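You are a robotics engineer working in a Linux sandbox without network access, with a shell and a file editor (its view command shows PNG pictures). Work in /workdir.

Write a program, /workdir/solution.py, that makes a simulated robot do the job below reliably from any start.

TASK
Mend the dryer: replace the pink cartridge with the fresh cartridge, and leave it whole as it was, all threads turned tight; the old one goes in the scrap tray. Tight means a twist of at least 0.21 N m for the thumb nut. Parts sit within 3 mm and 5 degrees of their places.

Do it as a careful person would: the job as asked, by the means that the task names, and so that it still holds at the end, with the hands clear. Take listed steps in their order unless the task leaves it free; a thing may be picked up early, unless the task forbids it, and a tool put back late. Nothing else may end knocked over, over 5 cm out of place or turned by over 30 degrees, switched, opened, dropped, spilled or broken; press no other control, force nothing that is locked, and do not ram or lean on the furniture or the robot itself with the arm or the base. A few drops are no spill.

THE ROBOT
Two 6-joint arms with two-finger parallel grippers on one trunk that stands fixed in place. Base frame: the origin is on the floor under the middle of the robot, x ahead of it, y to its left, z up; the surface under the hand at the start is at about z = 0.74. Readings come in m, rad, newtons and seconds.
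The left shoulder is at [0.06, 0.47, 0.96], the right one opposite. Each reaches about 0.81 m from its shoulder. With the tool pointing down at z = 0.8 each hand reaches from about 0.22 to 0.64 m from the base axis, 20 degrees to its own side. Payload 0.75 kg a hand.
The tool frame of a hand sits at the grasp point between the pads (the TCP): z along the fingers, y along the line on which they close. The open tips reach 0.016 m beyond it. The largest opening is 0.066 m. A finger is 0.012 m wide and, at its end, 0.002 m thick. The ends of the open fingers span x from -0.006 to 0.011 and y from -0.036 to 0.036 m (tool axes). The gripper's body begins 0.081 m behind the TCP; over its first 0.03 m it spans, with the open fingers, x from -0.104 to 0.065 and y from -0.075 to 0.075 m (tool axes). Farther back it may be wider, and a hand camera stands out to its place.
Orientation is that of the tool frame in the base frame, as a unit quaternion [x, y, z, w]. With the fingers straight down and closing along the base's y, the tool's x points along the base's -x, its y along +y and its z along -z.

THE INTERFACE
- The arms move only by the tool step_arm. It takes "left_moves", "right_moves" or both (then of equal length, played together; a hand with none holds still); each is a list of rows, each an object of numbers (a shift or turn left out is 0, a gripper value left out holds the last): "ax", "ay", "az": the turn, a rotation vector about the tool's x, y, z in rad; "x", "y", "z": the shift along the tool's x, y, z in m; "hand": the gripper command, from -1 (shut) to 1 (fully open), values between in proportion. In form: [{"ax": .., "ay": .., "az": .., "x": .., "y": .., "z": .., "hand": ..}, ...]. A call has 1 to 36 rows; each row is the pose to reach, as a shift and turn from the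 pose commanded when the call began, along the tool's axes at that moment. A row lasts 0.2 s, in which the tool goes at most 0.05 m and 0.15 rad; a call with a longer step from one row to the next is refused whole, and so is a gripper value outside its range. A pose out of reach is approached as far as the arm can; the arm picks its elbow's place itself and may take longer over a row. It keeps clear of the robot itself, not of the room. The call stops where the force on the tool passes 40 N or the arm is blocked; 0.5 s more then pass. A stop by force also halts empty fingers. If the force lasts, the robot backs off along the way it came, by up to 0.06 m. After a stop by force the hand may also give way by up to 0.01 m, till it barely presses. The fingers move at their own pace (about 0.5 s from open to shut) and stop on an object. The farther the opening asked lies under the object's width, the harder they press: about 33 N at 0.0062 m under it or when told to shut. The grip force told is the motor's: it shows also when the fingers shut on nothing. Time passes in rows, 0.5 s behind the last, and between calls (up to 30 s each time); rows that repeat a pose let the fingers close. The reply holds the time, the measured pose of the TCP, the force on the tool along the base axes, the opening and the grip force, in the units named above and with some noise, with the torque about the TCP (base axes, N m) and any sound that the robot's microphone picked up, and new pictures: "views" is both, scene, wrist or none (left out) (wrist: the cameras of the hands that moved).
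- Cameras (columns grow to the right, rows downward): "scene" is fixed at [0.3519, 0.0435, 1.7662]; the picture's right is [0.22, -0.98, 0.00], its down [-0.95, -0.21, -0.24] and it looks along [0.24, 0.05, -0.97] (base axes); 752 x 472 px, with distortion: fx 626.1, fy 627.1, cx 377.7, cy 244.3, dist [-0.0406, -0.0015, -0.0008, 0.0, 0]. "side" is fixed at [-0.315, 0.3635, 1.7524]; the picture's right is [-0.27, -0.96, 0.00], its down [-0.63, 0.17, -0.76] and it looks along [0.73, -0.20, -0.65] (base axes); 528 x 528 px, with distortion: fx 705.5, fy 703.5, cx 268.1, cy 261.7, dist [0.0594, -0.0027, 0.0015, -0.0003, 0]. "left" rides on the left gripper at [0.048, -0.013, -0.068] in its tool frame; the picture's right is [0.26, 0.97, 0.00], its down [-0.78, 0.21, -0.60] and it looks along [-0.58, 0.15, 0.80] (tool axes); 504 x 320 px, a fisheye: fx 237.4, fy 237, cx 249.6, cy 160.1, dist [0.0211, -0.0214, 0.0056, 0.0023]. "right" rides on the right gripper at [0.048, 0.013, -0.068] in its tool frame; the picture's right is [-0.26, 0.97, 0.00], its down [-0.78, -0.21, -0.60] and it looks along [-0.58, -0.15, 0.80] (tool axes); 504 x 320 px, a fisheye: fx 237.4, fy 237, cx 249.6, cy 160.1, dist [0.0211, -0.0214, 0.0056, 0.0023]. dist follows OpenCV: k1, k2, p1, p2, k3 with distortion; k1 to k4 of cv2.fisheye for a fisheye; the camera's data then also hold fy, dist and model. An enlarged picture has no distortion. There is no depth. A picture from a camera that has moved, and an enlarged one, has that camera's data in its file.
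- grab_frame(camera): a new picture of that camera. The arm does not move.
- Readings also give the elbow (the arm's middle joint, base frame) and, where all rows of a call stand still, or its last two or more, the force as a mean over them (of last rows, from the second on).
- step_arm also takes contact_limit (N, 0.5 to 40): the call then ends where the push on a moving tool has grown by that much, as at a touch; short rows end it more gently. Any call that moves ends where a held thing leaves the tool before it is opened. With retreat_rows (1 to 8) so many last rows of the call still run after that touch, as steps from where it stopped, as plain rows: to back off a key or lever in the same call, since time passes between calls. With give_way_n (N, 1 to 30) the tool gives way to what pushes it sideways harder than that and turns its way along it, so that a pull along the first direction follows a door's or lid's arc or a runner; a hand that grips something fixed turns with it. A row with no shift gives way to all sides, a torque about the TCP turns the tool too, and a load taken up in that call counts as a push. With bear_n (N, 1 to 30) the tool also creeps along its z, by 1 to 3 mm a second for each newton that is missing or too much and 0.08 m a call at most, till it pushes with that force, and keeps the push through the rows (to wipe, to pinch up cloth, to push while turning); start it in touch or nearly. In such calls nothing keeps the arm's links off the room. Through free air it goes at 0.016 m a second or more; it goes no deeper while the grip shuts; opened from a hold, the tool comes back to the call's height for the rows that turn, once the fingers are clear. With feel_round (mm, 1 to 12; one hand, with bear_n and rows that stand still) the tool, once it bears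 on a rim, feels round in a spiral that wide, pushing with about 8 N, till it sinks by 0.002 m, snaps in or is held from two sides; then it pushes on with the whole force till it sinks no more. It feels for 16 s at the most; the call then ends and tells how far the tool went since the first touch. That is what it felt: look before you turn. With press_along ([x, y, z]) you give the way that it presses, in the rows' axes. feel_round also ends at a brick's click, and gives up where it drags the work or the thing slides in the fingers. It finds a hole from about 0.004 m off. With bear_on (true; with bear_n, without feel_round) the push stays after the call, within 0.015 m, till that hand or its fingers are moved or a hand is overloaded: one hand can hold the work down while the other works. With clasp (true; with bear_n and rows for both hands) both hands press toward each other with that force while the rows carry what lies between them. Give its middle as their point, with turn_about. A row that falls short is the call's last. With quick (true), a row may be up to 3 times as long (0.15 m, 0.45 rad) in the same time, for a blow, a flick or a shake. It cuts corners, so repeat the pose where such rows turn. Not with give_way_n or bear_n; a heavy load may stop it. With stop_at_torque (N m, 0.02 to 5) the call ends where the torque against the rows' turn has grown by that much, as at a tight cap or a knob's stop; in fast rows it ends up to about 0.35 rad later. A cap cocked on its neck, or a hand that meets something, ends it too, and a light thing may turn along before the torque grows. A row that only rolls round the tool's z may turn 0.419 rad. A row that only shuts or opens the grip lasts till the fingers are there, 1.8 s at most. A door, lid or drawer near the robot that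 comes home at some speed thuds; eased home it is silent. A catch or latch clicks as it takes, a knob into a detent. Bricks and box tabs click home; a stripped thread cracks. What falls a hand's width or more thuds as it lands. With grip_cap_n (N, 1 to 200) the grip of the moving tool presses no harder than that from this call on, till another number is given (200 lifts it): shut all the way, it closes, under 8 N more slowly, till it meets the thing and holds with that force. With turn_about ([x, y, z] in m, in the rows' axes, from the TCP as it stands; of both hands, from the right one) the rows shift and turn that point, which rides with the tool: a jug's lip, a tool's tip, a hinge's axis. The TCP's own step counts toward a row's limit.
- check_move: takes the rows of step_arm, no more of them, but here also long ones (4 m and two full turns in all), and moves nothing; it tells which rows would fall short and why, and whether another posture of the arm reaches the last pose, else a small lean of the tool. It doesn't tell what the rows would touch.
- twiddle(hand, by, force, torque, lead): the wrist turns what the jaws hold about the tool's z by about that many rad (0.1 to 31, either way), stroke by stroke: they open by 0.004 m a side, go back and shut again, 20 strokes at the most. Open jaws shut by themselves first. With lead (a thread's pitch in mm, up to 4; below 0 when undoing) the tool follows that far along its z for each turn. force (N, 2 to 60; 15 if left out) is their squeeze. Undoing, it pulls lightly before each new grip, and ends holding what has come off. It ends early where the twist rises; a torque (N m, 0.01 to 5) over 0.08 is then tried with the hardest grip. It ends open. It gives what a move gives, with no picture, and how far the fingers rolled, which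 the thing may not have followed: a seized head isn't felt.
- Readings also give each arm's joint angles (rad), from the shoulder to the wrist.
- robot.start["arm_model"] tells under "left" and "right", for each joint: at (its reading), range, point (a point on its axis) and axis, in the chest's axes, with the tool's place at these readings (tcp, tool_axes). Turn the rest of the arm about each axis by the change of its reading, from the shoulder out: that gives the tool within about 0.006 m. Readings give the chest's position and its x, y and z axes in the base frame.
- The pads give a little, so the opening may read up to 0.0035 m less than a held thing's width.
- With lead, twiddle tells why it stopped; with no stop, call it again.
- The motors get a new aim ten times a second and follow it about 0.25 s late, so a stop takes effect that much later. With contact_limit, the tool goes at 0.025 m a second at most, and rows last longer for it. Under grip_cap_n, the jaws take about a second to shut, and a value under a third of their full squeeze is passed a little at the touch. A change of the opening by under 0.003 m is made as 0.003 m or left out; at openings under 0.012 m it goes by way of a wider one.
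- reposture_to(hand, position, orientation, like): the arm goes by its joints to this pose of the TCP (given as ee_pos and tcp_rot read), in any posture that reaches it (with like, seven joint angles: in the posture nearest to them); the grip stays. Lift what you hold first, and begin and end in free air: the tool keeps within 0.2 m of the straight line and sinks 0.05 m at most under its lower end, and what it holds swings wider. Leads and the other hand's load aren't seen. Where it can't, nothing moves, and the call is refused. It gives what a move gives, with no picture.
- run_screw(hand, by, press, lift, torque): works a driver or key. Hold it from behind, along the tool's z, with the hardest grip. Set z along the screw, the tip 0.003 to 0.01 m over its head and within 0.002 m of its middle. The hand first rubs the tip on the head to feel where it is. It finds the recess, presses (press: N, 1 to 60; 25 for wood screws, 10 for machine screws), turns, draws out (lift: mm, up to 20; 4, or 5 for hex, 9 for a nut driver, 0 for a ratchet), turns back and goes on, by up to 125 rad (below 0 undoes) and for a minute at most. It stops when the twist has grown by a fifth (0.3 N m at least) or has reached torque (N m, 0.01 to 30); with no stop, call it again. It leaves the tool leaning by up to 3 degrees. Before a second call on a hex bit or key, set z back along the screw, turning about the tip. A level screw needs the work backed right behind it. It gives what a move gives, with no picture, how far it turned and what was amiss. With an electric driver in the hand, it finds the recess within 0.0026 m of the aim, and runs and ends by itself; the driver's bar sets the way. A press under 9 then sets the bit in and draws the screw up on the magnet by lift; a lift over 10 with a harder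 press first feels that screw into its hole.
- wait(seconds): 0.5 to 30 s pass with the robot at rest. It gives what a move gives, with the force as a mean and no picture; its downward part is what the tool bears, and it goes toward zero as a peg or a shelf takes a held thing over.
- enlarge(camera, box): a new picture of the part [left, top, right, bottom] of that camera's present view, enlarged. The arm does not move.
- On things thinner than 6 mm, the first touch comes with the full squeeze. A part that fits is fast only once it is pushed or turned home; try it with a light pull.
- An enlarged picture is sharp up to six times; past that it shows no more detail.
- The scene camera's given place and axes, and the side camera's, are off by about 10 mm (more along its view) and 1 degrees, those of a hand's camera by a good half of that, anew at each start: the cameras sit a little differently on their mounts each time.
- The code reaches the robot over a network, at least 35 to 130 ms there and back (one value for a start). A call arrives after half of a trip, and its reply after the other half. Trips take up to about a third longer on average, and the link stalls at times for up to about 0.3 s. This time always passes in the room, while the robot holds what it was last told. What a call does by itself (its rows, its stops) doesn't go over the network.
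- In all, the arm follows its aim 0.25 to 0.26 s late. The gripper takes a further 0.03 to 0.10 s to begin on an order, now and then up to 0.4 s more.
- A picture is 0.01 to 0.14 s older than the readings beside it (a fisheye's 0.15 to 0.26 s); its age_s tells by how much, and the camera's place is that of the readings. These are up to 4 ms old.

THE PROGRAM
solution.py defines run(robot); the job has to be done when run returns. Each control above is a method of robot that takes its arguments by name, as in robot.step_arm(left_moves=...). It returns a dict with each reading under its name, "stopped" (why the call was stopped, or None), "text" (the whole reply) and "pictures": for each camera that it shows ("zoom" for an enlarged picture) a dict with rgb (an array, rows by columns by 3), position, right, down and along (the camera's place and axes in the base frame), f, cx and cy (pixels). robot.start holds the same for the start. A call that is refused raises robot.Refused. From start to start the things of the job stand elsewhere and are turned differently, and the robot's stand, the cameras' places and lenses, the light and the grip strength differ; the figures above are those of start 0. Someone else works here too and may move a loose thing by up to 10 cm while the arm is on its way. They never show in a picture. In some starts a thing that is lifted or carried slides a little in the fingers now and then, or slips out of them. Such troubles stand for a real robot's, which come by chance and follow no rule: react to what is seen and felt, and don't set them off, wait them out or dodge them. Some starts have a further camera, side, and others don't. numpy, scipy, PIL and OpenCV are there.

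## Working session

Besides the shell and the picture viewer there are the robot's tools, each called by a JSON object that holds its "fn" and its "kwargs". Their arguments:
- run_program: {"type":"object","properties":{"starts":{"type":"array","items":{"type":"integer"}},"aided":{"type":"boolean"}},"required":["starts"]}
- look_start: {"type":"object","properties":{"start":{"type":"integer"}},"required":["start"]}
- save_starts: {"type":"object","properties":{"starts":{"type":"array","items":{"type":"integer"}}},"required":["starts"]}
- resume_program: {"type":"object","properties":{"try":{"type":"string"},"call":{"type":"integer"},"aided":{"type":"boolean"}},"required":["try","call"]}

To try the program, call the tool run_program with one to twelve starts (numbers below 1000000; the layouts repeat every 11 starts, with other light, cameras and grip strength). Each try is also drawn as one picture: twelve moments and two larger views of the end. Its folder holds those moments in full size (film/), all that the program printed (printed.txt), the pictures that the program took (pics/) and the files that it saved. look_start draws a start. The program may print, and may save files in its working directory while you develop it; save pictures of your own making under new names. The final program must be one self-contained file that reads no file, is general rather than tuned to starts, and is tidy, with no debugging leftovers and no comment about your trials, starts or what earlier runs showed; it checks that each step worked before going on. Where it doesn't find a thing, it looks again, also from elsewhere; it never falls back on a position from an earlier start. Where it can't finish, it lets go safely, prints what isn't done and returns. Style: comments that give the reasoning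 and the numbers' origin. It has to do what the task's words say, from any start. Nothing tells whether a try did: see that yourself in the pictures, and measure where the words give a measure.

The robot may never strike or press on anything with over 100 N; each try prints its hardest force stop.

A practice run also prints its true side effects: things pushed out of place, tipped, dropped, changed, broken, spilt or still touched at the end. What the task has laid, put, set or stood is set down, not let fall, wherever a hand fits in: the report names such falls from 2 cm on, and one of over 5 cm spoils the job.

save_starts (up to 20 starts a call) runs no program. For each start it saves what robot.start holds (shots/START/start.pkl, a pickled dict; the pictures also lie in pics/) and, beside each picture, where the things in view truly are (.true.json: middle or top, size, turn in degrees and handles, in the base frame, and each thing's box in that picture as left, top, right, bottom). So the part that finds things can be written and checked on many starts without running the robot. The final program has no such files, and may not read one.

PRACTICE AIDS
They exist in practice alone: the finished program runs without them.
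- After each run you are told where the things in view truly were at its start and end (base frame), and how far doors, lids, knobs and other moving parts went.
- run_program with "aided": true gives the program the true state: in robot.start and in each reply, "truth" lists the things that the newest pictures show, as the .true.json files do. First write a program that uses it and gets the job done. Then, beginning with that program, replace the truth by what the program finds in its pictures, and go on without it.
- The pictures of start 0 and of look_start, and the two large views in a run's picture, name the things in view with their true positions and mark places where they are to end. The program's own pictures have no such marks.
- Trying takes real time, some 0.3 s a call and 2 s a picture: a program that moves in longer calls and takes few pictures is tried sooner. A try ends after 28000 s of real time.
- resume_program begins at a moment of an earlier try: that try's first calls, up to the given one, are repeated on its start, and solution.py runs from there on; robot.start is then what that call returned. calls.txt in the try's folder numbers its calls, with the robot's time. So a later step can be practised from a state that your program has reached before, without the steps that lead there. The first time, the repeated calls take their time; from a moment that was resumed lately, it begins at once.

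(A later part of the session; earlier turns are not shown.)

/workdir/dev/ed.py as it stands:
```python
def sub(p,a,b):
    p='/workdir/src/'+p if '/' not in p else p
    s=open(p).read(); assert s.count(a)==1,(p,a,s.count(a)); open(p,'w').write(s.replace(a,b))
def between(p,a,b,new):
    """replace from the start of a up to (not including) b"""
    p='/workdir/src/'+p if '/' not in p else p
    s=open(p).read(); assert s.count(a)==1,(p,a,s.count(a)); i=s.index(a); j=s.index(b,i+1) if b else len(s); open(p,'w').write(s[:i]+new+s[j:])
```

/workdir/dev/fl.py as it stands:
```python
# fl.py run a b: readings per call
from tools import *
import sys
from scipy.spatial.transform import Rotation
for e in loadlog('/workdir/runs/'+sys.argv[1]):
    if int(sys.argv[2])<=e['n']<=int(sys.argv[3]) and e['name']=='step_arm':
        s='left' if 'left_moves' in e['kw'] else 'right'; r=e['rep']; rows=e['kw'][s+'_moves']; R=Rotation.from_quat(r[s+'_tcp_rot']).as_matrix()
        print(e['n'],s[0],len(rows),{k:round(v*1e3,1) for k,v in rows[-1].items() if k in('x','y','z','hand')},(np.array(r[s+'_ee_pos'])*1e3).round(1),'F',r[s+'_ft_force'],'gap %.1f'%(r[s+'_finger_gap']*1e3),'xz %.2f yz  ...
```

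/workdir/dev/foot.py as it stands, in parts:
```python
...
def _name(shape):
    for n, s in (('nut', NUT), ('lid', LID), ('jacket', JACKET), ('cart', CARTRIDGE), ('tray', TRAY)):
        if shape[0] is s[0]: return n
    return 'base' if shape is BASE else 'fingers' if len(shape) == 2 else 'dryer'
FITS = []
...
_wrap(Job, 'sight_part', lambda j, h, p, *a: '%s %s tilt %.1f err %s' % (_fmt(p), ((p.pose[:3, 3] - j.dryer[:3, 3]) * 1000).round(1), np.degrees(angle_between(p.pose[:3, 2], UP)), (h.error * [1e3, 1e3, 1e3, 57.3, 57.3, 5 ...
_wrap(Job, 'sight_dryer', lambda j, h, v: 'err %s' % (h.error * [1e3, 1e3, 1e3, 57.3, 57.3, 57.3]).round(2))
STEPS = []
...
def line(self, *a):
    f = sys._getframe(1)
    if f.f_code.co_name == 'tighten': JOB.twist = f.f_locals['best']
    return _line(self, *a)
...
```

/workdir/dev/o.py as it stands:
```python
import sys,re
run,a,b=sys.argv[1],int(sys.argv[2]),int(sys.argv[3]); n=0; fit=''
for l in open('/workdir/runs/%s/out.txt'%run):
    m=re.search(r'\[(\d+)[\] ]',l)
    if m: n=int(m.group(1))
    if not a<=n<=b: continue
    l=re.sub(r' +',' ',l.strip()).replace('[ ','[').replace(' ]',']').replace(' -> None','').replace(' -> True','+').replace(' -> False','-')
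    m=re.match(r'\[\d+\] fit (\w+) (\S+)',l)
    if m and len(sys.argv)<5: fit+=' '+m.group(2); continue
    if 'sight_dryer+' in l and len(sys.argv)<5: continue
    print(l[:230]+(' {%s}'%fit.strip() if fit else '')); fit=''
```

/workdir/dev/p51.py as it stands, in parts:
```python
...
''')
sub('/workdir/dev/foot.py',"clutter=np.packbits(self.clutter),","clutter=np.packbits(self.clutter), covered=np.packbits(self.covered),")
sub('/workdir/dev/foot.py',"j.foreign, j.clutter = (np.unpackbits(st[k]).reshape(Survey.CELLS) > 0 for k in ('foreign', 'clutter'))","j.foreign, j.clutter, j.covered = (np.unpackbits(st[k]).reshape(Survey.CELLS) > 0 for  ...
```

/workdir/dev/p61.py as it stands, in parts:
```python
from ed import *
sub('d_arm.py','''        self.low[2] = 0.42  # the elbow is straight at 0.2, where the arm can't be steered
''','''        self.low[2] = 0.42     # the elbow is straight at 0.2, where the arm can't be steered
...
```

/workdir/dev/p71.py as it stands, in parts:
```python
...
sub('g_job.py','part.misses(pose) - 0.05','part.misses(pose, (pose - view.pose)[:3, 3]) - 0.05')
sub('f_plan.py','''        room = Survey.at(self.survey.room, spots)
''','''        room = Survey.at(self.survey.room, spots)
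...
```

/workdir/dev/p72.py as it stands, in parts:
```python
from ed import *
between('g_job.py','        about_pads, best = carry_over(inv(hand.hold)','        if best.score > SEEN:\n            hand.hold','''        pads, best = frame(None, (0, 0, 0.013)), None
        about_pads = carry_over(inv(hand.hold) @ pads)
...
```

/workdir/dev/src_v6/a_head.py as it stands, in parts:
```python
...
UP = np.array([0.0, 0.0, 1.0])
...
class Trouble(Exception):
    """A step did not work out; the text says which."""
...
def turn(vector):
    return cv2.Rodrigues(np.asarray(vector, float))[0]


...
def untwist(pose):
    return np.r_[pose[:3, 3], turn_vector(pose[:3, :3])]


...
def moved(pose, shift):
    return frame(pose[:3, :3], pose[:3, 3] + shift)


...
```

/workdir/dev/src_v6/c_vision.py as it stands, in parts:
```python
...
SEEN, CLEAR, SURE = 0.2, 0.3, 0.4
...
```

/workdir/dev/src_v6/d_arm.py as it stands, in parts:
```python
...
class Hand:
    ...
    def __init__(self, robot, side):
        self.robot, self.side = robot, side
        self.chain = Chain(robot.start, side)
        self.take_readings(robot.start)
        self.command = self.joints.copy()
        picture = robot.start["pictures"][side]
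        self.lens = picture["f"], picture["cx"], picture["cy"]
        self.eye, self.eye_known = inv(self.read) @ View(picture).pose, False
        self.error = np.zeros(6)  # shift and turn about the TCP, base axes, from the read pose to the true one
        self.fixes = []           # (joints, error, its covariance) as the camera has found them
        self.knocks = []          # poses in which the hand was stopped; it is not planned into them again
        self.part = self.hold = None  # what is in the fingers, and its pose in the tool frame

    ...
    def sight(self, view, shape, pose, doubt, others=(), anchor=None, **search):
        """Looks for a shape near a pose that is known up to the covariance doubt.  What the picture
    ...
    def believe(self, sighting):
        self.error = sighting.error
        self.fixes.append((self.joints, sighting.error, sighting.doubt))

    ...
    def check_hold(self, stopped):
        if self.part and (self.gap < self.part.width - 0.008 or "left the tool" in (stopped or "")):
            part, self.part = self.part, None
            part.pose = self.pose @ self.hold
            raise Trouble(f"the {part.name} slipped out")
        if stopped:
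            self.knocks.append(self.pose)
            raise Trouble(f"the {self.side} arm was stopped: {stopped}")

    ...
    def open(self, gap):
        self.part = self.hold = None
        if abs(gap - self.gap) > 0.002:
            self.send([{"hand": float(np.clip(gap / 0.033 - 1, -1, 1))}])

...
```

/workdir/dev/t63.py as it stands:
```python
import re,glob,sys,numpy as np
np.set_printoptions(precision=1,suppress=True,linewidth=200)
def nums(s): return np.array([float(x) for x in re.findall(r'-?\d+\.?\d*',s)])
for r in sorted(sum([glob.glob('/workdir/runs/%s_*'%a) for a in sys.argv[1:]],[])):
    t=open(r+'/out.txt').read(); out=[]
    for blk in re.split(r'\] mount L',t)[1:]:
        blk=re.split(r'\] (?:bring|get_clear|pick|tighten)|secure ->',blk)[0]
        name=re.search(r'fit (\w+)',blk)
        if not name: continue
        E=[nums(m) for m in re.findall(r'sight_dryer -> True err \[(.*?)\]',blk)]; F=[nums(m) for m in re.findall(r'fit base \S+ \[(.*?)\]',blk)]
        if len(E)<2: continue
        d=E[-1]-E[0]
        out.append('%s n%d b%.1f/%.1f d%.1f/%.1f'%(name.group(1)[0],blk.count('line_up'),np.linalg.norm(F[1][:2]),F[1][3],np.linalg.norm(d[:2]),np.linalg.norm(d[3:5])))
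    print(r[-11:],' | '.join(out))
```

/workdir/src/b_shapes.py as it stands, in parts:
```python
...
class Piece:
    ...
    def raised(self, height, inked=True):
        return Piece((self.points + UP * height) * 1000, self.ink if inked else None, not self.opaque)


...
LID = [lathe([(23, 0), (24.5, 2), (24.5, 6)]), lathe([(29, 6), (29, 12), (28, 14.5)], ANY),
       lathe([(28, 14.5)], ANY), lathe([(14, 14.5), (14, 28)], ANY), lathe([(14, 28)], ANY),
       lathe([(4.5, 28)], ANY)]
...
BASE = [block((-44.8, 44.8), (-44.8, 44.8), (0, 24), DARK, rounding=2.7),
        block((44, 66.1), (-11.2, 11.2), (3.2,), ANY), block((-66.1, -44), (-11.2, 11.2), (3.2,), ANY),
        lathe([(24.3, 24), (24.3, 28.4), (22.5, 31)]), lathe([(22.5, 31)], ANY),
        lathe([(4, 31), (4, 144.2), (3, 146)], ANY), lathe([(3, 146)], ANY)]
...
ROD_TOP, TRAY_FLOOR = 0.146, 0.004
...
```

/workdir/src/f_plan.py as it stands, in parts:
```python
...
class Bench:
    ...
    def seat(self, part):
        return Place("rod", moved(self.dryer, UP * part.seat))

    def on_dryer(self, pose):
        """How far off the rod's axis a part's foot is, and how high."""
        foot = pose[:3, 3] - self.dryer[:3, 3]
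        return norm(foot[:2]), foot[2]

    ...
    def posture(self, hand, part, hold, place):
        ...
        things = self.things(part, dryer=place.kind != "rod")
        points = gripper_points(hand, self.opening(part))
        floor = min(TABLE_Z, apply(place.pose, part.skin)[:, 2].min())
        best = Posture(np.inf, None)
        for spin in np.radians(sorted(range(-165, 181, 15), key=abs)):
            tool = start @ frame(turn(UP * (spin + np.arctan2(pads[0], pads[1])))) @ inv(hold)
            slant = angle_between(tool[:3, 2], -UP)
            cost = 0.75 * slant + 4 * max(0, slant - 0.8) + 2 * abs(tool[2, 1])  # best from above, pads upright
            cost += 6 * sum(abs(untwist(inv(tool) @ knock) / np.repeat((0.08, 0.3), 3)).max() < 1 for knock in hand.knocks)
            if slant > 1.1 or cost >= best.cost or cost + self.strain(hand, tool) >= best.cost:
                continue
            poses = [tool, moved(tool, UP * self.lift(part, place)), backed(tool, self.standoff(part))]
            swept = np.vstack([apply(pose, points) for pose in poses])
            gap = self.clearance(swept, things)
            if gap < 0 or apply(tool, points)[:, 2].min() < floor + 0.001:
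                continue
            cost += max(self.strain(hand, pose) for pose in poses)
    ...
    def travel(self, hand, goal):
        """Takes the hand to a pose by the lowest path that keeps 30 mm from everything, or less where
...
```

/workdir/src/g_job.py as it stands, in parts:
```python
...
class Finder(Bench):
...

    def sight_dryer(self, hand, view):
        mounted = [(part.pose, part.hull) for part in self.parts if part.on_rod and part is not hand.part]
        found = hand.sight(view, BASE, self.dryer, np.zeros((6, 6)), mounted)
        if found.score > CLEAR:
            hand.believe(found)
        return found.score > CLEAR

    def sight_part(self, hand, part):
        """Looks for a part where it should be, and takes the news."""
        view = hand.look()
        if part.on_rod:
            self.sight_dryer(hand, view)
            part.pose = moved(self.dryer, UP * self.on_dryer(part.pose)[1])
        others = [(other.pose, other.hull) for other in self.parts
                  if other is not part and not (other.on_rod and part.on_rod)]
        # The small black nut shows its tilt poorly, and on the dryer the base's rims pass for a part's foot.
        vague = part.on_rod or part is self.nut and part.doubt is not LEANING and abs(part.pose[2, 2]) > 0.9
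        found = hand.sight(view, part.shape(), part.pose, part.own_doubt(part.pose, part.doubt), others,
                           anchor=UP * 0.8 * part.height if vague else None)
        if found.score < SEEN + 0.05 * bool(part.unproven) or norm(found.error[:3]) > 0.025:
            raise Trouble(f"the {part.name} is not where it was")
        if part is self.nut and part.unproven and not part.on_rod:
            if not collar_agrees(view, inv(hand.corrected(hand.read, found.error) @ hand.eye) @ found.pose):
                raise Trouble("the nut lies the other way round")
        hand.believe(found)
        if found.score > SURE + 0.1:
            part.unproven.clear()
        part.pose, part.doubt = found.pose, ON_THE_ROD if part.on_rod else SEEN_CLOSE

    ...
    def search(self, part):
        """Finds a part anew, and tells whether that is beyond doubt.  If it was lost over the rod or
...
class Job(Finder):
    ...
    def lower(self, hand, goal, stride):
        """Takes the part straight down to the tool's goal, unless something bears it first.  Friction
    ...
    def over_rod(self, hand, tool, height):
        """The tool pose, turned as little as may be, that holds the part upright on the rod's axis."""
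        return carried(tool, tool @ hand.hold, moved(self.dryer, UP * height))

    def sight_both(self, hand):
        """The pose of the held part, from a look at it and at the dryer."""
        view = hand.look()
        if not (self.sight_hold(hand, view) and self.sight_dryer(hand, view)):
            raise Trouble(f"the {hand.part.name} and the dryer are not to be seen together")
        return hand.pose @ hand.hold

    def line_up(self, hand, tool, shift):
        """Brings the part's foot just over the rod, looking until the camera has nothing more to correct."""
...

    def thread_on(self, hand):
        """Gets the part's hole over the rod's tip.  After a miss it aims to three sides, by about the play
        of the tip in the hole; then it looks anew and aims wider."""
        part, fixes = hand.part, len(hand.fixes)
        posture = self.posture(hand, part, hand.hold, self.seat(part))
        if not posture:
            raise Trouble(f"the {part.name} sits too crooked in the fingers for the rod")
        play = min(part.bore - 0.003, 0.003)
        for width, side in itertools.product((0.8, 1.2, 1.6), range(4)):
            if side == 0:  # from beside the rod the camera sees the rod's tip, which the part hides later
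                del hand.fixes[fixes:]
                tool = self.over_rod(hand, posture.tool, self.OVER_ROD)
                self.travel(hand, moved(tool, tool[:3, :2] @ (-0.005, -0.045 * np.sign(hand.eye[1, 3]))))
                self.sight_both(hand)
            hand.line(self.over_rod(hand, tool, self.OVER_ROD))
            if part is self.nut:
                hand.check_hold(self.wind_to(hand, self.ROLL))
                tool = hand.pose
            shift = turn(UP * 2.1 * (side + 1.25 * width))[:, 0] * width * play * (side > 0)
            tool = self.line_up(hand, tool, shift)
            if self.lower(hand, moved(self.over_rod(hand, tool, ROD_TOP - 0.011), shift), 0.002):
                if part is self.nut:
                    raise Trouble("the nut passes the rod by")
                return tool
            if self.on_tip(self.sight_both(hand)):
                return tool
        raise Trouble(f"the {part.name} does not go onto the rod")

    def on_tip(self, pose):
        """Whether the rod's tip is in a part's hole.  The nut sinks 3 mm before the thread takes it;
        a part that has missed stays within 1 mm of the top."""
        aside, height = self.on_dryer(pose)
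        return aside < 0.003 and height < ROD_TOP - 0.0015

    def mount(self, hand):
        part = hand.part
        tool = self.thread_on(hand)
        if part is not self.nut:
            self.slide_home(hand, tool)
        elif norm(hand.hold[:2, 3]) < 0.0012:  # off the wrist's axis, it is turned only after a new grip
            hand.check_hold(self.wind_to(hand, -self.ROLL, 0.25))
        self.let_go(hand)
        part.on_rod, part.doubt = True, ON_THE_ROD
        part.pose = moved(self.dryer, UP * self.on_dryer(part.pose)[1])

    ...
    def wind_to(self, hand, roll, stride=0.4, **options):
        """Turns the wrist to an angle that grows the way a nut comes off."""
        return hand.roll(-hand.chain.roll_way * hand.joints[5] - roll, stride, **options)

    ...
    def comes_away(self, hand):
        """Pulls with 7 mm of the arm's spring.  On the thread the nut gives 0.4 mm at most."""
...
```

View /workdir/pics/m.png

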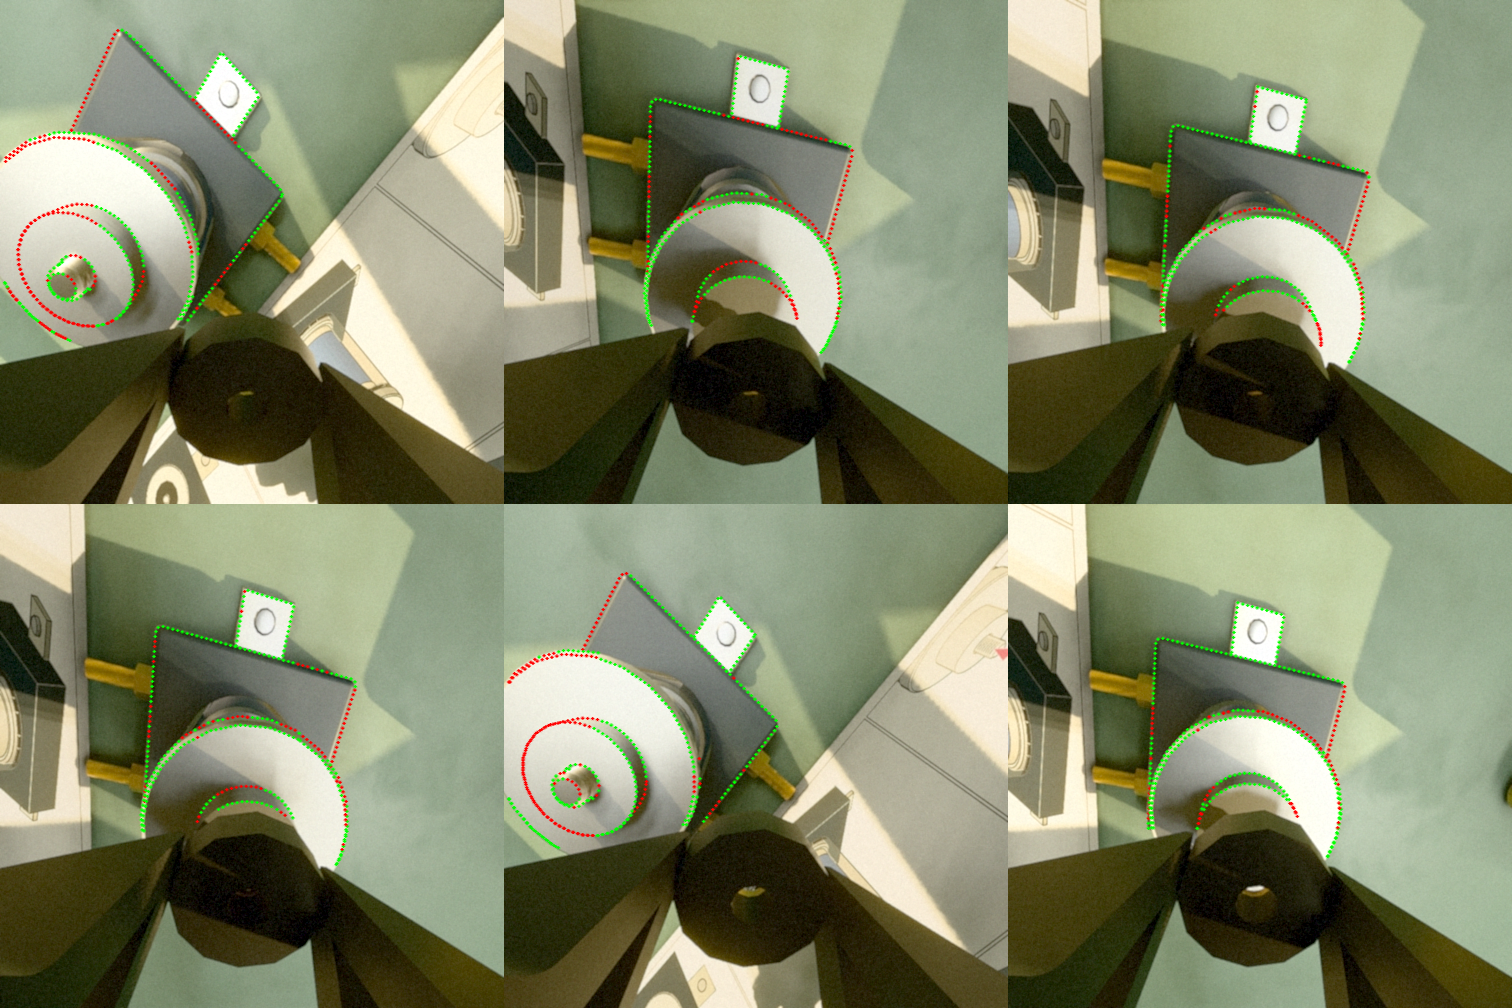

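```bash
cd /workdir/dev && python3 t63.py 038 | cut -c1-220; cat > t99.py <<'E'
# jumps of the hand's error between looks within one mount
import sys,re,glob,numpy as np
for r in sorted(sum([glob.glob('/workdir/runs/%s*'%a) for a in sys.argv[1:]],[])):
    out=[]; part=None; E=None
    for l in open(r+'/out.txt'):
        m=re.search(r'\] bring (\w+) (\w+)',l)
        if m: part=m.group(1)
        if '] mount ' in l: E=[]; out.append((part,E))
        if re.search(r'\] (pick|bring|get_clear|tighten) ',l): E=None
        m=re.search(r'sight_dryer -> True err \[(.*)\]',l)
        if m and E is not None: E.append(np.array(m.group(1).split(),float)[:3])
    print(r[14:],*['%s %.1f/%.1f'%(p[:3],np.linalg.norm((np.array(E)-E[0])[:,:2],axis=1).max(),abs((np.array(E)-E[0])[:,2]).max()) for p,E in out[:5] if E])
E
python3 t99.py 034 038
```

```text
038_start30 c n1 b3.3/0.5 d3.4/0.0 | j n1 b3.9/0.7 d3.2/0.2 | l n1 b3.6/0.6 d3.5/0.6 | n n12 b8.3/2.2 d3.7/1.9 | n n6 b9.0/1.6 d4.4/2.2 | n n12 b8.2/1.6 d4.7/2.1 | n n12 b9.0/1.6 d6.1/2.0 | n n12 b8.7/1.7 d4.0/2.1 | n n1
038_start32 c n1 b0.9/0.1 d0.4/0.2 | j n1 b1.1/0.2 d0.5/0.1 | l n1 b0.7/0.2 d0.5/0.2 | n n1 b1.2/0.4 d0.7/0.1
038_start34 c n1 b2.4/0.6 d1.9/0.9 | j n1 b2.1/0.5 d1.3/0.7 | l n1 b1.6/0.6 d1.0/0.5 | n n1 b1.0/0.3 d1.5/0.5
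038_start35 c n1 b1.6/0.4 d0.1/0.5 | j n1 b1.3/0.2 d0.3/0.4 | l n1 b1.5/0.3 d0.1/0.3 | n n1 b1.1/0.3 d1.9/0.4
038_start36 c n1 b1.3/0.2 d0.9/0.1 | j n1 b1.3/0.2 d1.0/0.1 | l n1 b1.1/0.2 d1.1/0.1 | n n1 b2.6/1.0 d0.4/0.2
038_start37 c n1 b1.2/0.2 d0.6/0.1 | j n1 b1.1/0.2 d0.4/0.2 | l n1 b1.1/0.3 d0.3/0.3 | n n1 b1.4/0.4 d0.7/0.4
038_start38 c n1 b1.3/0.3 d0.7/0.1 | j n1 b0.9/0.2 d0.4/0.2 | l n1 b0.7/0.0 d0.2/0.2 | n n1 b3.0/1.1 d0.7/0.3
038_start39 c n1 b0.6/0.2 d0.4/0.1 | j n1 b0.1/0.1 d0.4/0.1 | l n1 b0.5/0.2 d0.2/0.1 | n n1 b1.1/0.2 d0.9/0.2
038_start40 c n1 b2.7/0.5 d1.1/0.8 | j n1 b3.3/0.5 d1.1/0.6 | l n1 b2.1/0.6 d0.6/0.4 | n n1 b1.3/0.5 d1.5/0.4
038_start41 c n1 b1.9/0.4 d1.4/0.1 | j n1 b1.7/0.3 d1.1/0.2 | l n1 b1.7/0.2 d1.1/0.3 | n n1 b0.6/0.1 d1.3/0.3
038_start42 c n1 b3.4/0.7 d1.9/0.2 | j n1 b3.2/0.6 d2.0/0.4 | l n1 b2.4/0.5 d1.1/0.4 | n n2 b3.7/0.6 d1.2/0.4
038_start43 c n1 b1.4/0.2 d1.3/0.1 | j n1 b1.2/0.2 d1.2/0.1 | l n1 b0.9/0.2 d0.6/0.2 | n n1 b2.4/0.9 d0.6/0.2
034_start19 fre 1.1/0.8 jac 1.1/1.2 lid 1.5/0.2 nut 1.6/0.7
034_start21 fre 1.1/0.4 jac 0.8/0.3 lid 0.6/0.4 nut 0.6/0.5
034_start22 fre 0.9/0.3 jac 1.1/1.2 lid 1.6/0.3 nut 1.0/1.4
034_start23 fre 1.4/0.5 jac 2.4/1.0 lid 0.8/0.5 nut 1.5/1.5
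034_start24 fre 0.8/0.1 jac 1.1/0.2 lid 0.7/1.2 nut 1.6/0.4
034_start25 fre 1.0/0.6 jac 1.2/0.4 lid 1.7/0.2 nut 2.0/0.4
034_start26 fre 0.9/0.4 jac 1.1/0.1 lid 1.5/0.4 nut 3.1/0.8
034_start27 fre 0.9/0.3 jac 0.7/0.1 lid 1.3/0.5 nut 1.0/0.9
034_start28 fre 0.9/0.8 jac 0.6/0.3 lid 0.5/0.3 nut 0.8/0.6
034_start29 fre 1.2/0.3 jac 1.1/0.3 lid 1.3/0.4 nut 1.7/0.6
034_start30
034_start31 fre 1.6/0.5 jac 1.2/1.3 lid 1.7/0.3 nut 0.9/1.8
038_start30 fre 3.6/1.4 jac 3.2/0.6 lid 3.5/0.7 nut 5.1/7.0
038_start32 fre 0.4/0.2 jac 0.5/0.1 lid 0.5/0.2 nut 1.6/0.4
038_start34 fre 1.9/1.3 jac 1.3/0.7 lid 1.0/0.9 nut 2.3/0.4
038_start35 fre 0.5/0.3 jac 0.6/0.3 lid 1.1/0.1 nut 1.9/1.4
038_start36 fre 0.9/0.3 jac 1.0/0.5 lid 1.1/0.5 nut 0.6/0.5
038_start37 fre 0.6/0.4 jac 0.9/0.4 lid 0.3/0.5 nut 0.9/0.8
038_start38 fre 0.7/0.5 jac 0.4/0.6 lid 0.9/0.3 nut 1.5/0.9
038_start39 fre 1.7/0.8 jac 0.4/0.2 lid 0.2/0.2 nut 1.0/0.7
038_start40 fre 1.8/0.6 jac 1.4/0.7 lid 0.6/0.5 nut 3.6/0.6
038_start41 fre 1.4/1.0 jac 1.5/1.1 lid 1.7/0.1 nut 1.6/0.9
038_start42 fre 1.9/0.3 jac 2.0/0.3 lid 1.3/0.3 nut 2.3/2.4
038_start43 fre 1.3/0.7 jac 1.2/0.3 lid 0.6/0.3 nut 0.6/0.3
```

```bash
cd /workdir/dev && python3 o.py 038_start30 872 907 | cut -c1-170 | grep -v spot; python3 fl.py 038_start30 874 897; python3 o.py 038_start30 2258 2310 | cut -c1-150 | grep -v spot
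```

```text
[875] lower- foot [0.5 -4.8 147.8] tilt [-1.8 0.9] dz 0.6 2.3 0.1 0.1 -0.0 0.1 lat 0.5 1.3 3.4 3.4 3.5 3.5
[877] sight_hold+ pinch [-0.7 0.4 12.8] tilt [5.5 -0.1] gap 30.0 {0.58}
[877] sight_both -> [519. 262.2 888.] foot [-0.1 -4.1 148.] tilt [0.9 -2.4] {0.49}
[882] STOP stopped in row 2 (left hand): the force on the tool passed its limit at 40 N (the readings are from after the stop); the commanded pose is now the measured one
Trying again: the left arm was stopped: stopped in row 2 (left hand): the force on the tool passed its limit at 40 N (the readings are from after the stop); the commanded
[882 t1248] get_clear L nut
[885] sight_hold+ pinch [-0.3 0.3 13.] tilt [7.7 0.9] gap 30.0 {0.60}
[888] sight_hold+ pinch [0.2 0.2 14.9] tilt [7.1 1.3] gap 30.0 {0.60}
[891] sight_hold+ pinch [2.5 0. 21.4] tilt [6. 1.7] gap 30.0 {0.61}
[891 t1256] set_down L table[360. 380. 740.]
[892] STOP stopped in row 4 (left hand): the force on the tool passed its limit at 40 N (the readings are from after the stop); the commanded pose is now the measured one
While getting clear: the left arm was stopped: stopped in row 4 (left hand): the force on the tool passed its limit at 40 N (the readings are from after the stop); the co
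[895] sight_hold+ pinch [3.5 -0.1 24.] tilt [6.1 1.5] gap 30.0 {0.62}
[896] STOP stopped in row 4 (left hand): the held thing left the tool; the commanded pose is now the measured one
While getting clear: the nut slipped out
[898 t1268] get_clear R nut
[898 t1268] search nut
[907] search- rod [519. 266. 888.] tilt 0 (44s)
[907] plan -> Leg(0.02 left lean 0 rod[519.1 266.3 875.5])
[907 t1274] pick nut left lean 0
874 l 2 {'x': -1.7, 'y': -1.7, 'z': 1.8} [521.6 267.1 901. ] F [4.2, -5.3, 12.8] gap 30.0 xz 0.03 yz -0.03 
875 l 2 {'x': -1.7, 'y': -1.8, 'z': 1.9} [521.6 267.2 900.9] F [3.1, -5.1, 11.7] gap 30.0 xz 0.04 yz -0.03 
878 l 3 {'x': -1.8, 'y': -3.5, 'z': -22.1} [520.6 267.3 900. ] F [17.0, -12.6, -5.5] gap 30.0 xz 0.08 yz -0.01 
879 l 1 {} [520.6 267.3 900. ] F [11.2, -10.9, -9.2] gap 30.0 xz 0.08 yz -0.01 
880 l 2 {'x': -4.5, 'y': -4.7, 'z': -3.7} [520.3 267.3 900. ] F [21.8, -16.0, -10.3] gap 30.0 xz 0.08 yz -0.01 
881 l 2 {'x': -3.1, 'y': -5.4, 'z': -5.1} [520.2 267.3 900. ] F [21.2, -18.5, -16.4] gap 30.0 xz 0.08 yz -0.01 
882 l 2 {'x': -3.0, 'y': -5.5, 'z': -5.1} [520.4 267.7 900.1] F [-0.4, -0.2, 0.1] gap 30.0 xz 0.08 yz -0.01 STOP
883 l 3 {'x': 3.3, 'y': -1.0, 'z': -18.7} [520.  267.5 900.8] F [-4.0, 1.1, -22.4] gap 30.0 xz 0.08 yz -0.01 
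886 l 3 {'x': 0.9, 'y': -0.1, 'z': -10.2} [519.6 268.1 902.6] F [-1.1, -0.2, -29.5] gap 30.0 xz 0.07 yz -0.00 
889 l 3 {'x': 0.9, 'y': -0.1, 'z': -10.2} [518.2 269.8 908.8] F [0.3, -0.5, -25.6] gap 30.0 xz 0.05 yz 0.00 
892 l 21 {'x': -91.4, 'y': 14.7, 'z': -7.0} [518.6 270.8 909.4] F [-5.1, 2.3, -4.0] gap 30.0 xz 0.06 yz -0.01 STOP
893 l 3 {'x': 2.8, 'y': -1.0, 'z': -23.6} [517.7 271.4 911.6] F [-2.2, 1.8, -23.0] gap 30.0 xz 0.05 yz 0.00 
896 l 4 {'x': 1.2, 'y': -0.2, 'z': -16.1} [519.1 273.2 937.2] F [1.4, -1.2, -0.3] gap 0.0 xz 0.05 yz 0.00 STOP
897 l 1 {'hand': 742.4} [518.6 273.4 937.2] F [-2.6, 0.4, -0.3] gap 57.1 xz 0.05 yz 0.00 
[2265] lower- foot [4. 3. 142.7] tilt [-1.3 0.9] dz 0.9 3.1 1.1 1.7 1.8 0.2 -0.0 0.1 lat 0.6 1.8 0.9 1.5 1.2 3.5 3.6 3.6
[2267] sight_hold+ pinch [3. 0.3 17.7] tilt [8.3 -0.8] gap 30.4 {0.62}
[2267] sight_both -> [523.1 268.6 882.2] foot [3.9 2.3 142.2] tilt [1.6 -0.2] {0.50}
[2270] STOP stopped in row 3 (left hand): the force on the tool passed its limit at 40 N (the readings are from after the stop); the commanded pose is
Trying again: the left arm was stopped: stopped in row 3 (left hand): the force on the tool passed its limit at 40 N (the readings are from after the 
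[2270 t3059] get_clear L nut
[2273] sight_hold+ pinch [4.9 0.4 20.1] tilt [8.7 -2.] gap 30.0 {0.60}
[2274] STOP stopped in row 3 (left hand): the held thing left the tool; the commanded pose is now the measured one
While getting clear: the nut slipped out
[2276 t3067] get_clear R nut
[2276 t3067] search nut
[2284] search- rod [519. 266. 888.] tilt 0 (44s)
[2284] plan -> Leg(0.02 left lean 0 rod[519.1 266.3 875.5])
[2284 t3072] pick nut left lean 0
[2288] sight_part nut [0.4 0.1 141.5] tilt 0.0 err [-3.4 -0.4 -1.3 -2.5 -1.1 -2.1] {0.41 0.65}
[2295] sight_part nut [0.1 0.3 142.6] tilt 0.0 err [-3.6 -0.7 -0.3 -2.5 -1.4 -2.5] {0.44 0.63}
[2298 t3134] unscrew L
[2305] STOP stopped in row 6 (left hand): the held thing left the tool; the commanded pose is now the measured one
Trying again: the nut slipped out
[2305 t3144] get_clear L nut
[2307 t3147] get_clear R nut
[2307 t3147] search nut
```

```bash
cd /workdir/dev && cat > p73.py <<'E'
from ed import *
between('g_job.py','    def sight_dryer(self, hand, view):','    def sight_part(self','''    def sight_dryer(self, hand, view, but=None):
        """Corrects the hand's pose by the dryer.  The base's rounded edges can mislead in sunlight; once
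        the lid is seated, which has only 0.5 mm of play, its near and sharp rims count as well."""
        mounted, shape = [part for part in self.parts if part.on_rod and part is not hand.part], BASE
        if self.lid in mounted and but is not self.lid:
            mounted.remove(self.lid)
            shape = BASE + [piece.raised(self.lid.seat) for piece in LID]
        found = hand.sight(view, shape, self.dryer, np.zeros((6, 6)), [(part.pose, part.hull) for part in mounted])
        if found.score > SEEN + 0.05:
            hand.believe(found)
        return found.score > SEEN + 0.05

''')
sub('g_job.py','            self.sight_dryer(hand, view)\n','            self.sight_dryer(hand, view, part)\n')
between('g_job.py','    def thread_on(self, hand):','    def mount(self, hand):','''    def thread_on(self, hand):
        """Gets the part's hole over the rod's tip.  After a miss it aims to three sides, by about the play
        of the tip in the hole; then it looks anew from another side and aims wider."""
        part, fixes = hand.part, len(hand.fixes)
        play = min(part.bore - 0.003, 0.003)
        for lap in range(3):
            posture = self.posture(hand, part, hand.hold, self.seat(part))
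            if not posture:
                raise Trouble(f"the {part.name} sits too crooked in the fingers for the rod")
            # From beside the rod the camera sees the rod's tip, which the part hides later.
            tool = self.over_rod(hand, posture.tool, self.OVER_ROD)
            self.travel(hand, moved(tool, tool[:3, :2] @ (-0.005, -0.045 * np.sign(hand.eye[1, 3]))))
            self.sight_both(hand)
            for side in range(4):
                hand.line(self.over_rod(hand, tool, self.OVER_ROD))
                if part is self.nut:  # wound back, the wrist has a stroke left to start the thread with
                    hand.check_hold(self.wind_to(hand, self.ROLL - 1.2 * lap))
                    tool = hand.pose
                shift = turn(UP * (2.1 * side + lap))[:, 0] * play * (0.8 + 0.4 * lap) * (side > 0)
                tool = self.line_up(hand, tool, shift)
                if self.lower(hand, moved(self.over_rod(hand, tool, ROD_TOP - 0.011), shift), 0.002):
                    if part is self.nut:
                        raise Trouble("the nut passes the rod by")
                    return tool
                if self.on_tip(self.sight_both(hand)) or part is self.nut and not self.comes_away(hand):
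                    return tool
            hand.shunned.append(posture.tool)
            del hand.fixes[fixes:]
        raise Trouble(f"the {part.name} does not go onto the rod")

    def on_tip(self, pose):
        """Whether the rod's tip is in a part's hole.  The nut sinks 3 mm before the thread takes it;
        a part that has missed stays within 1 mm of the top."""
        aside, height = self.on_dryer(pose)
        return aside < 0.003 and height < ROD_TOP - 0.002

''')
sub('d_arm.py','self.knocks = []          # poses in which the hand was stopped; it is not planned into them again','self.shunned = []         # poses in which things went wrong; the hand is not planned into them again')
sub('d_arm.py','self.knocks.append','self.shunned.append')
sub('f_plan.py','cost += 6 * sum(abs(untwist(inv(tool) @ knock) / np.repeat((0.08, 0.3), 3)).max() < 1 for knock in hand.knocks)','cost += 6 * sum((abs(untwist(inv(tool) @ bad)) < np.repeat((0.08, 0.3), 3)).all() for bad in hand.shunned)')
sub('/workdir/dev/foot.py',"'base' if shape is BASE else","'base' if shape[3:4] == BASE[3:4] else")
sub('/workdir/dev/foot.py',"lambda j, h, v: 'err %s'","lambda j, h, *v: 'err %s'")
E
python3 p73.py; ./mk.sh; python3 r.py 038_start34 038_start36 038_start38 | cut -c1-140; python3 o.py 038_start34 0 600 | grep -B6 -A3 "Trying" | cut -c1-170
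```

```text
== 038_start34
Trying again: the lid is not where it was
  [397] search -> True table [312 496 754] tilt 0 (10s) 0.45
  [397] plan -> Leg(0.15 left lean 0 rod[551.4 229.8 848]) 
== 038_start36
Trying again: the lid is not where it was
  [327] search -> True table [331 481 754] tilt 0 (11s) 0.56
  [327] plan -> Leg(0.12 left lean 0 rod[450.3 331.8 848]) 
== 038_start38
  [167] search -> True table [372 373 785] tilt 0 (3s) 0.47
[184] STOP stopped in row 10 (left hand): the held thing left the tool; the commanded pose is now the measured one
  [195] search -> False rod [557 229 809] tilt 0 (40s) 0.14 0.10 0.06 0.18 0.11 0.13
  [195] plan -> Leg(2.92 left lean 5 table[360 120 740]) (18s) 
  [233] plan -> Leg(1.13 right lean 25 tray[497.6 -5.2 744]) (4s) 
[385] sight_part jacket [0.1 -0.2 24.8] tilt 0.0 err [-4.7 0.7 -3.8 7.2 -1.8 -0.8] {0.67 0.42}
[385] secure+ (3s)
[385 t572] bring lid rod
[385] plan -> Leg(0.08 left lean 0 rod[551.4 229.8 848.])
[385 t572] pick lid left lean 0
[389] sight_part lid [-170.2 209.7 -0.1] tilt 0.0 err [-0.3 3.9 -1.6 5.2 0.8 -2.] {0.35}
Trying again: the lid is not where it was {0.01 0.01}
[393 t587] get_clear L lid
[394 t592] get_clear R lid
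[394 t592] search lid
```

{"fn": "run_program", "kwargs": {"starts": [30,44,45,46,47,48,49,50,51,52,53,54]}}

```text
start 30: the program ran to its end; ended at 958 s after 582 calls; force stops 0; side effects: none; picture: runs/039_start30/film.png
truly, at the start (base frame, m): fresh cartridge middle [0.6, 0.137, 0.777], turned 135.0 degrees; clear jacket middle [0.521, 0.264, 0.809], turned -45.0 degrees; dryer lid middle [0.521, 0.264, 0.862], turned -45.0 degrees; thumb nut middle [0.521, 0.264, 0.884], turned -45.0 degrees; pink cartridge middle [0.521, 0.264, 0.808], turned -45.0 degrees; gel tray top [0.404, 0.055, 0.744], turned -47.0 degrees; leaflet middle [0.66, 0.371, 0.873], turned -44.0 degrees
truly, at the end (base frame, m): fresh cartridge middle [0.521, 0.264, 0.808], turned 85.0 degrees; clear jacket middle [0.521, 0.264, 0.809], turned -44.0 degrees; dryer lid middle [0.521, 0.263, 0.862], turned -42.0 degrees; thumb nut middle [0.521, 0.264, 0.884], turned -131.0 degrees; pink cartridge middle [0.393, 0.047, 0.781], turned -117.0 degrees; gel tray top [0.405, 0.055, 0.744], turned -47.0 degrees; safety goggles middle [0.415, 0.766, 0.777], turned -30.0 degrees
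cpu 251

start 44: the program ran to its end; ended at 1056 s after 602 calls; force stops 0; side effects: none; picture: runs/039_start44/film.png
truly, at the start (base frame, m): fresh cartridge middle [0.66, 0.149, 0.777], turned 43.0 degrees; clear jacket middle [0.556, 0.228, 0.809], turned -45.0 degrees; dryer lid middle [0.556, 0.228, 0.862], turned -45.0 degrees; thumb nut middle [0.556, 0.228, 0.884], turned -45.0 degrees; pink cartridge middle [0.556, 0.228, 0.808], turned -45.0 degrees; gel tray top [0.602, -0.074, 0.744], turned -33.0 degrees
truly, at the end (base frame, m): fresh cartridge middle [0.556, 0.229, 0.808], turned 46.0 degrees; clear jacket middle [0.557, 0.228, 0.809], turned -46.0 degrees; dryer lid middle [0.557, 0.228, 0.862], turned -49.0 degrees; thumb nut middle [0.556, 0.228, 0.884], turned -132.0 degrees; pink cartridge middle [0.6, -0.06, 0.781], turned -78.0 degrees; gel tray top [0.602, -0.074, 0.744], turned -33.0 degrees; safety goggles middle [0.45, 0.73, 0.777], turned -30.0 degrees
Trying again: the pink cartridge is not where it was
cpu 330

start 45: the program ran to its end; ended at 1074 s after 620 calls; force stops 1, the hardest at 40 N; side effects: none; picture: runs/039_start45/film.png
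truly, at the start (base frame, m): fresh cartridge middle [0.631, 0.107, 0.777], turned 78.0 degrees; clear jacket middle [0.556, 0.228, 0.809], turned -45.0 degrees; dryer lid middle [0.556, 0.228, 0.862], turned -45.0 degrees; thumb nut middle [0.556, 0.228, 0.884], turned -45.0 degrees; pink cartridge middle [0.556, 0.228, 0.808], turned -45.0 degrees; gel tray top [0.458, 0.056, 0.744], turned -7.0 degrees; scrap tray middle [0.458, 0.056, 0.757], turned -7.0 degrees; leaflet middle [0.728, 0.323, 0.873], turned -39.0 degrees
truly, at the end (base frame, m): fresh cartridge middle [0.556, 0.228, 0.808], turned 138.0 degrees; clear jacket middle [0.556, 0.228, 0.809], turned -3.0 degrees; dryer lid middle [0.556, 0.229, 0.862], turned -49.0 degrees; thumb nut middle [0.556, 0.228, 0.884], turned -131.0 degrees; pink cartridge middle [0.461, 0.061, 0.781], turned -81.0 degrees; gel tray top [0.458, 0.056, 0.744], turned -7.0 degrees; safety goggles middle [0.45, 0.73, 0.777], turned -30.0 degrees
Trying again: the fresh cartridge is not where it was
Trying again: the left arm was stopped: stopped in row 2 (left hand): the force on the tool passed its limit at 40 N (the readings are from after the stop); the commanded pose is now the measured one
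cpu 321

start 46: the program ran to its end; ended at 1055 s after 628 calls; force stops 0; side effects: none; picture: runs/039_start46/film.png
truly, at the start (base frame, m): fresh cartridge middle [0.654, 0.139, 0.777], turned -158.0 degrees; clear jacket middle [0.556, 0.228, 0.809], turned -45.0 degrees; dryer lid middle [0.556, 0.228, 0.862], turned -45.0 degrees; thumb nut middle [0.556, 0.228, 0.884], turned -45.0 degrees; pink cartridge middle [0.556, 0.228, 0.808], turned -45.0 degrees; gel tray top [0.596, -0.128, 0.744], turned -65.0 degrees; scrap tray middle [0.596, -0.128, 0.757], turned -65.0 degrees
truly, at the end (base frame, m): fresh cartridge middle [0.556, 0.228, 0.808], turned 173.0 degrees; clear jacket middle [0.557, 0.228, 0.809], turned -46.0 degrees; dryer lid middle [0.557, 0.229, 0.862], turned -49.0 degrees; thumb nut middle [0.556, 0.228, 0.884], turned -132.0 degrees; pink cartridge middle [0.603, -0.127, 0.781], turned -95.0 degrees; gel tray top [0.596, -0.128, 0.744], turned -65.0 degrees; safety goggles middle [0.45, 0.73, 0.777], turned -30.0 degrees
cpu 321

start 47: the program ran to its end; ended at 865 s after 519 calls; force stops 0; side effects: none; picture: runs/039_start47/film.png
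truly, at the start (base frame, m): fresh cartridge middle [0.384, 0.252, 0.777], turned -173.0 degrees; clear jacket middle [0.45, 0.334, 0.809], turned -45.0 degrees; dryer lid middle [0.45, 0.334, 0.862], turned -45.0 degrees; thumb nut middle [0.45, 0.334, 0.884], turned -45.0 degrees; pink cartridge middle [0.45, 0.334, 0.808], turned -45.0 degrees; gel tray top [0.346, 0.027, 0.744], turned -31.0 degrees; leaflet middle [0.581, 0.511, 0.873], turned -30.0 degrees
truly, at the end (base frame, m): fresh cartridge middle [0.45, 0.334, 0.808], turned -97.0 degrees; clear jacket middle [0.451, 0.334, 0.809], turned -46.0 degrees; dryer lid middle [0.451, 0.334, 0.862], turned -43.0 degrees; thumb nut middle [0.45, 0.334, 0.884], turned -134.0 degrees; pink cartridge middle [0.355, 0.035, 0.781], turned -118.0 degrees; gel tray top [0.346, 0.027, 0.744], turned -31.0 degrees; safety goggles middle [0.344, 0.836, 0.777], turned -30.0 degrees; leaflet middle [0.581, 0.511, 0.873], turned -30.0 degrees
cpu 235

start 48: the program ran to its end; ended at 937 s after 544 calls; force stops 1, the hardest at 50 N; side effects: none; picture: runs/039_start48/film.png
truly, at the start (base frame, m): fresh cartridge middle [0.48, 0.187, 0.777], turned -4.0 degrees; clear jacket middle [0.486, 0.299, 0.809], turned -45.0 degrees; dryer lid middle [0.486, 0.299, 0.862], turned -45.0 degrees; thumb nut middle [0.486, 0.299, 0.884], turned -45.0 degrees; pink cartridge middle [0.486, 0.299, 0.808], turned -45.0 degrees; gel tray top [0.504, -0.008, 0.744], turned -64.0 degrees; scrap tray middle [0.504, -0.008, 0.757], turned -64.0 degrees
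truly, at the end (base frame, m): fresh cartridge middle [0.486, 0.299, 0.808], turned 41.0 degrees; clear jacket middle [0.486, 0.298, 0.809], turned -46.0 degrees; dryer lid middle [0.486, 0.299, 0.862], turned -46.0 degrees; thumb nut middle [0.486, 0.299, 0.884], turned -130.0 degrees; pink cartridge middle [0.494, 0.012, 0.781], turned -73.0 degrees; gel tray top [0.504, -0.008, 0.744], turned -64.0 degrees; safety goggles middle [0.38, 0.801, 0.777], turned -30.0 degrees
Trying again: the lid slipped out
cpu 307

start 49: the program ran to its end; ended at 1009 s after 613 calls; force stops 0; side effects: none; picture: runs/039_start49/film.png
truly, at the start (base frame, m): fresh cartridge middle [0.69, 0.167, 0.777], turned -118.0 degrees; clear jacket middle [0.556, 0.229, 0.809], turned -45.0 degrees; dryer lid middle [0.556, 0.229, 0.862], turned -45.0 degrees; thumb nut middle [0.556, 0.229, 0.884], turned -45.0 degrees; pink cartridge middle [0.556, 0.229, 0.808], turned -45.0 degrees; gel tray top [0.496, -0.007, 0.744], turned 160.0 degrees; scrap tray middle [0.496, -0.007, 0.757], turned 160.0 degrees; leaflet middle [0.722, 0.409, 0.873], turned -44.0 degrees
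truly, at the end (base frame, m): fresh cartridge middle [0.556, 0.229, 0.808], turned 138.0 degrees; clear jacket middle [0.557, 0.228, 0.809], turned -46.0 degrees; dryer lid middle [0.557, 0.229, 0.862], turned -48.0 degrees; thumb nut middle [0.556, 0.229, 0.884], turned -155.0 degrees; pink cartridge middle [0.477, 0.014, 0.781], turned -68.0 degrees; gel tray top [0.496, -0.007, 0.744], turned 160.0 degrees; safety goggles middle [0.45, 0.731, 0.777], turned -30.0 degrees
Trying again: the nut is not where it was
cpu 269

start 50: the program ran to its end; ended at 913 s after 569 calls; force stops 0; side effects: none; picture: runs/039_start50/film.png
truly, at the start (base frame, m): fresh cartridge middle [0.598, 0.151, 0.777], turned -13.0 degrees; clear jacket middle [0.486, 0.299, 0.809], turned -45.0 degrees; dryer lid middle [0.486, 0.299, 0.862], turned -45.0 degrees; thumb nut middle [0.486, 0.299, 0.884], turned -45.0 degrees; pink cartridge middle [0.486, 0.299, 0.808], turned -45.0 degrees; gel tray top [0.518, -0.041, 0.744], turned -74.0 degrees; scrap tray middle [0.518, -0.041, 0.757], turned -74.0 degrees; leaflet middle [0.599, 0.446, 0.873], turned -35.0 degrees
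truly, at the end (base frame, m): fresh cartridge middle [0.486, 0.299, 0.808], turned -4.0 degrees; clear jacket middle [0.486, 0.299, 0.809], turned -47.0 degrees; dryer lid middle [0.486, 0.3, 0.862], turned -44.0 degrees; thumb nut middle [0.486, 0.299, 0.884], turned -153.0 degrees; pink cartridge middle [0.515, -0.046, 0.781], turned -20.0 degrees; gel tray top [0.518, -0.041, 0.744], turned -74.0 degrees; safety goggles middle [0.379, 0.801, 0.777], turned -30.0 degrees; leaflet middle [0.599, 0.446, 0.873], turned -35.0 degrees
cpu 231

start 51: the program ran to its end; ended at 838 s after 525 calls; force stops 0; side effects: none; picture: runs/039_start51/film.png
truly, at the start (base frame, m): fresh cartridge middle [0.597, 0.191, 0.777], turned -87.0 degrees; clear jacket middle [0.556, 0.299, 0.809], turned -45.0 degrees; dryer lid middle [0.556, 0.299, 0.862], turned -45.0 degrees; thumb nut middle [0.556, 0.299, 0.884], turned -45.0 degrees; pink cartridge middle [0.556, 0.299, 0.808], turned -45.0 degrees; gel tray top [0.467, -0.019, 0.744], turned -71.0 degrees; scrap tray middle [0.467, -0.019, 0.757], turned -71.0 degrees; leaflet middle [0.692, 0.495, 0.873], turned -56.0 degrees
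truly, at the end (base frame, m): fresh cartridge middle [0.557, 0.298, 0.808], turned -64.0 degrees; clear jacket middle [0.557, 0.299, 0.809], turned -46.0 degrees; dryer lid middle [0.557, 0.299, 0.862], turned -13.0 degrees; thumb nut middle [0.556, 0.299, 0.884], turned -126.0 degrees; pink cartridge middle [0.458, -0.01, 0.781], turned -75.0 degrees; gel tray top [0.467, -0.019, 0.744], turned -71.0 degrees; safety goggles middle [0.45, 0.801, 0.777], turned -30.0 degrees
cpu 207

start 52: the program ran to its end; ended at 924 s after 572 calls; force stops 0; side effects: none; picture: runs/039_start52/film.png
truly, at the start (base frame, m): fresh cartridge middle [0.6, 0.137, 0.777], turned 135.0 degrees; clear jacket middle [0.521, 0.264, 0.809], turned -45.0 degrees; dryer lid middle [0.521, 0.264, 0.862], turned -45.0 degrees; thumb nut middle [0.521, 0.264, 0.884], turned -45.0 degrees; pink cartridge middle [0.521, 0.264, 0.808], turned -45.0 degrees; gel tray top [0.404, 0.055, 0.744], turned -47.0 degrees; scrap tray middle [0.404, 0.055, 0.757], turned -47.0 degrees
truly, at the end (base frame, m): fresh cartridge middle [0.522, 0.263, 0.808], turned 157.0 degrees; clear jacket middle [0.522, 0.263, 0.809], turned -46.0 degrees; dryer lid middle [0.521, 0.264, 0.862], turned -45.0 degrees; thumb nut middle [0.521, 0.264, 0.884], turned -131.0 degrees; pink cartridge middle [0.402, 0.051, 0.781], turned -117.0 degrees; gel tray top [0.405, 0.055, 0.744], turned -47.0 degrees; safety goggles middle [0.415, 0.766, 0.777], turned -30.0 degrees
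cpu 247

start 53: the program ran to its end; ended at 825 s after 515 calls; force stops 0; side effects: none; picture: runs/039_start53/film.png
truly, at the start (base frame, m): fresh cartridge middle [0.525, 0.191, 0.777], turned 134.0 degrees; clear jacket middle [0.486, 0.299, 0.809], turned -45.0 degrees; dryer lid middle [0.486, 0.299, 0.862], turned -45.0 degrees; thumb nut middle [0.486, 0.299, 0.884], turned -45.0 degrees; pink cartridge middle [0.486, 0.299, 0.808], turned -45.0 degrees; gel tray top [0.437, -0.027, 0.744], turned -74.0 degrees; scrap tray middle [0.437, -0.027, 0.757], turned -74.0 degrees; leaflet middle [0.673, 0.458, 0.873], turned -41.0 degrees
truly, at the end (base frame, m): fresh cartridge middle [0.486, 0.3, 0.808], turned 145.0 degrees; clear jacket middle [0.486, 0.299, 0.809], turned -43.0 degrees; dryer lid middle [0.486, 0.3, 0.862], turned -43.0 degrees; thumb nut middle [0.486, 0.299, 0.884], turned -141.0 degrees; pink cartridge middle [0.418, -0.015, 0.781], turned -78.0 degrees; gel tray top [0.437, -0.027, 0.744], turned -74.0 degrees; safety goggles middle [0.379, 0.801, 0.777], turned -30.0 degrees
cpu 205

start 54: the program ran to its end; ended at 901 s after 560 calls; force stops 0; side effects: none; picture: runs/039_start54/film.png
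truly, at the start (base frame, m): fresh cartridge middle [0.641, 0.179, 0.777], turned 68.0 degrees; clear jacket middle [0.521, 0.264, 0.809], turned -45.0 degrees; dryer lid middle [0.521, 0.264, 0.862], turned -45.0 degrees; thumb nut middle [0.521, 0.264, 0.884], turned -45.0 degrees; pink cartridge middle [0.521, 0.264, 0.808], turned -45.0 degrees; gel tray top [0.381, 0.04, 0.744], turned -20.0 degrees; scrap tray middle [0.381, 0.04, 0.757], turned -20.0 degrees; leaflet middle [0.653, 0.459, 0.873], turned -56.0 degrees
truly, at the end (base frame, m): fresh cartridge middle [0.521, 0.264, 0.808], turned 129.0 degrees; clear jacket middle [0.521, 0.263, 0.809], turned -45.0 degrees; dryer lid middle [0.522, 0.263, 0.862], turned -46.0 degrees; thumb nut middle [0.521, 0.264, 0.884], turned -131.0 degrees; pink cartridge middle [0.384, 0.044, 0.781], turned -89.0 degrees; gel tray top [0.381, 0.039, 0.744], turned -20.0 degrees; safety goggles middle [0.415, 0.766, 0.777], turned -30.0 degrees; leaflet middle [0.653, 0.459, 0.873], turned -56.0 degrees
cpu 221
```

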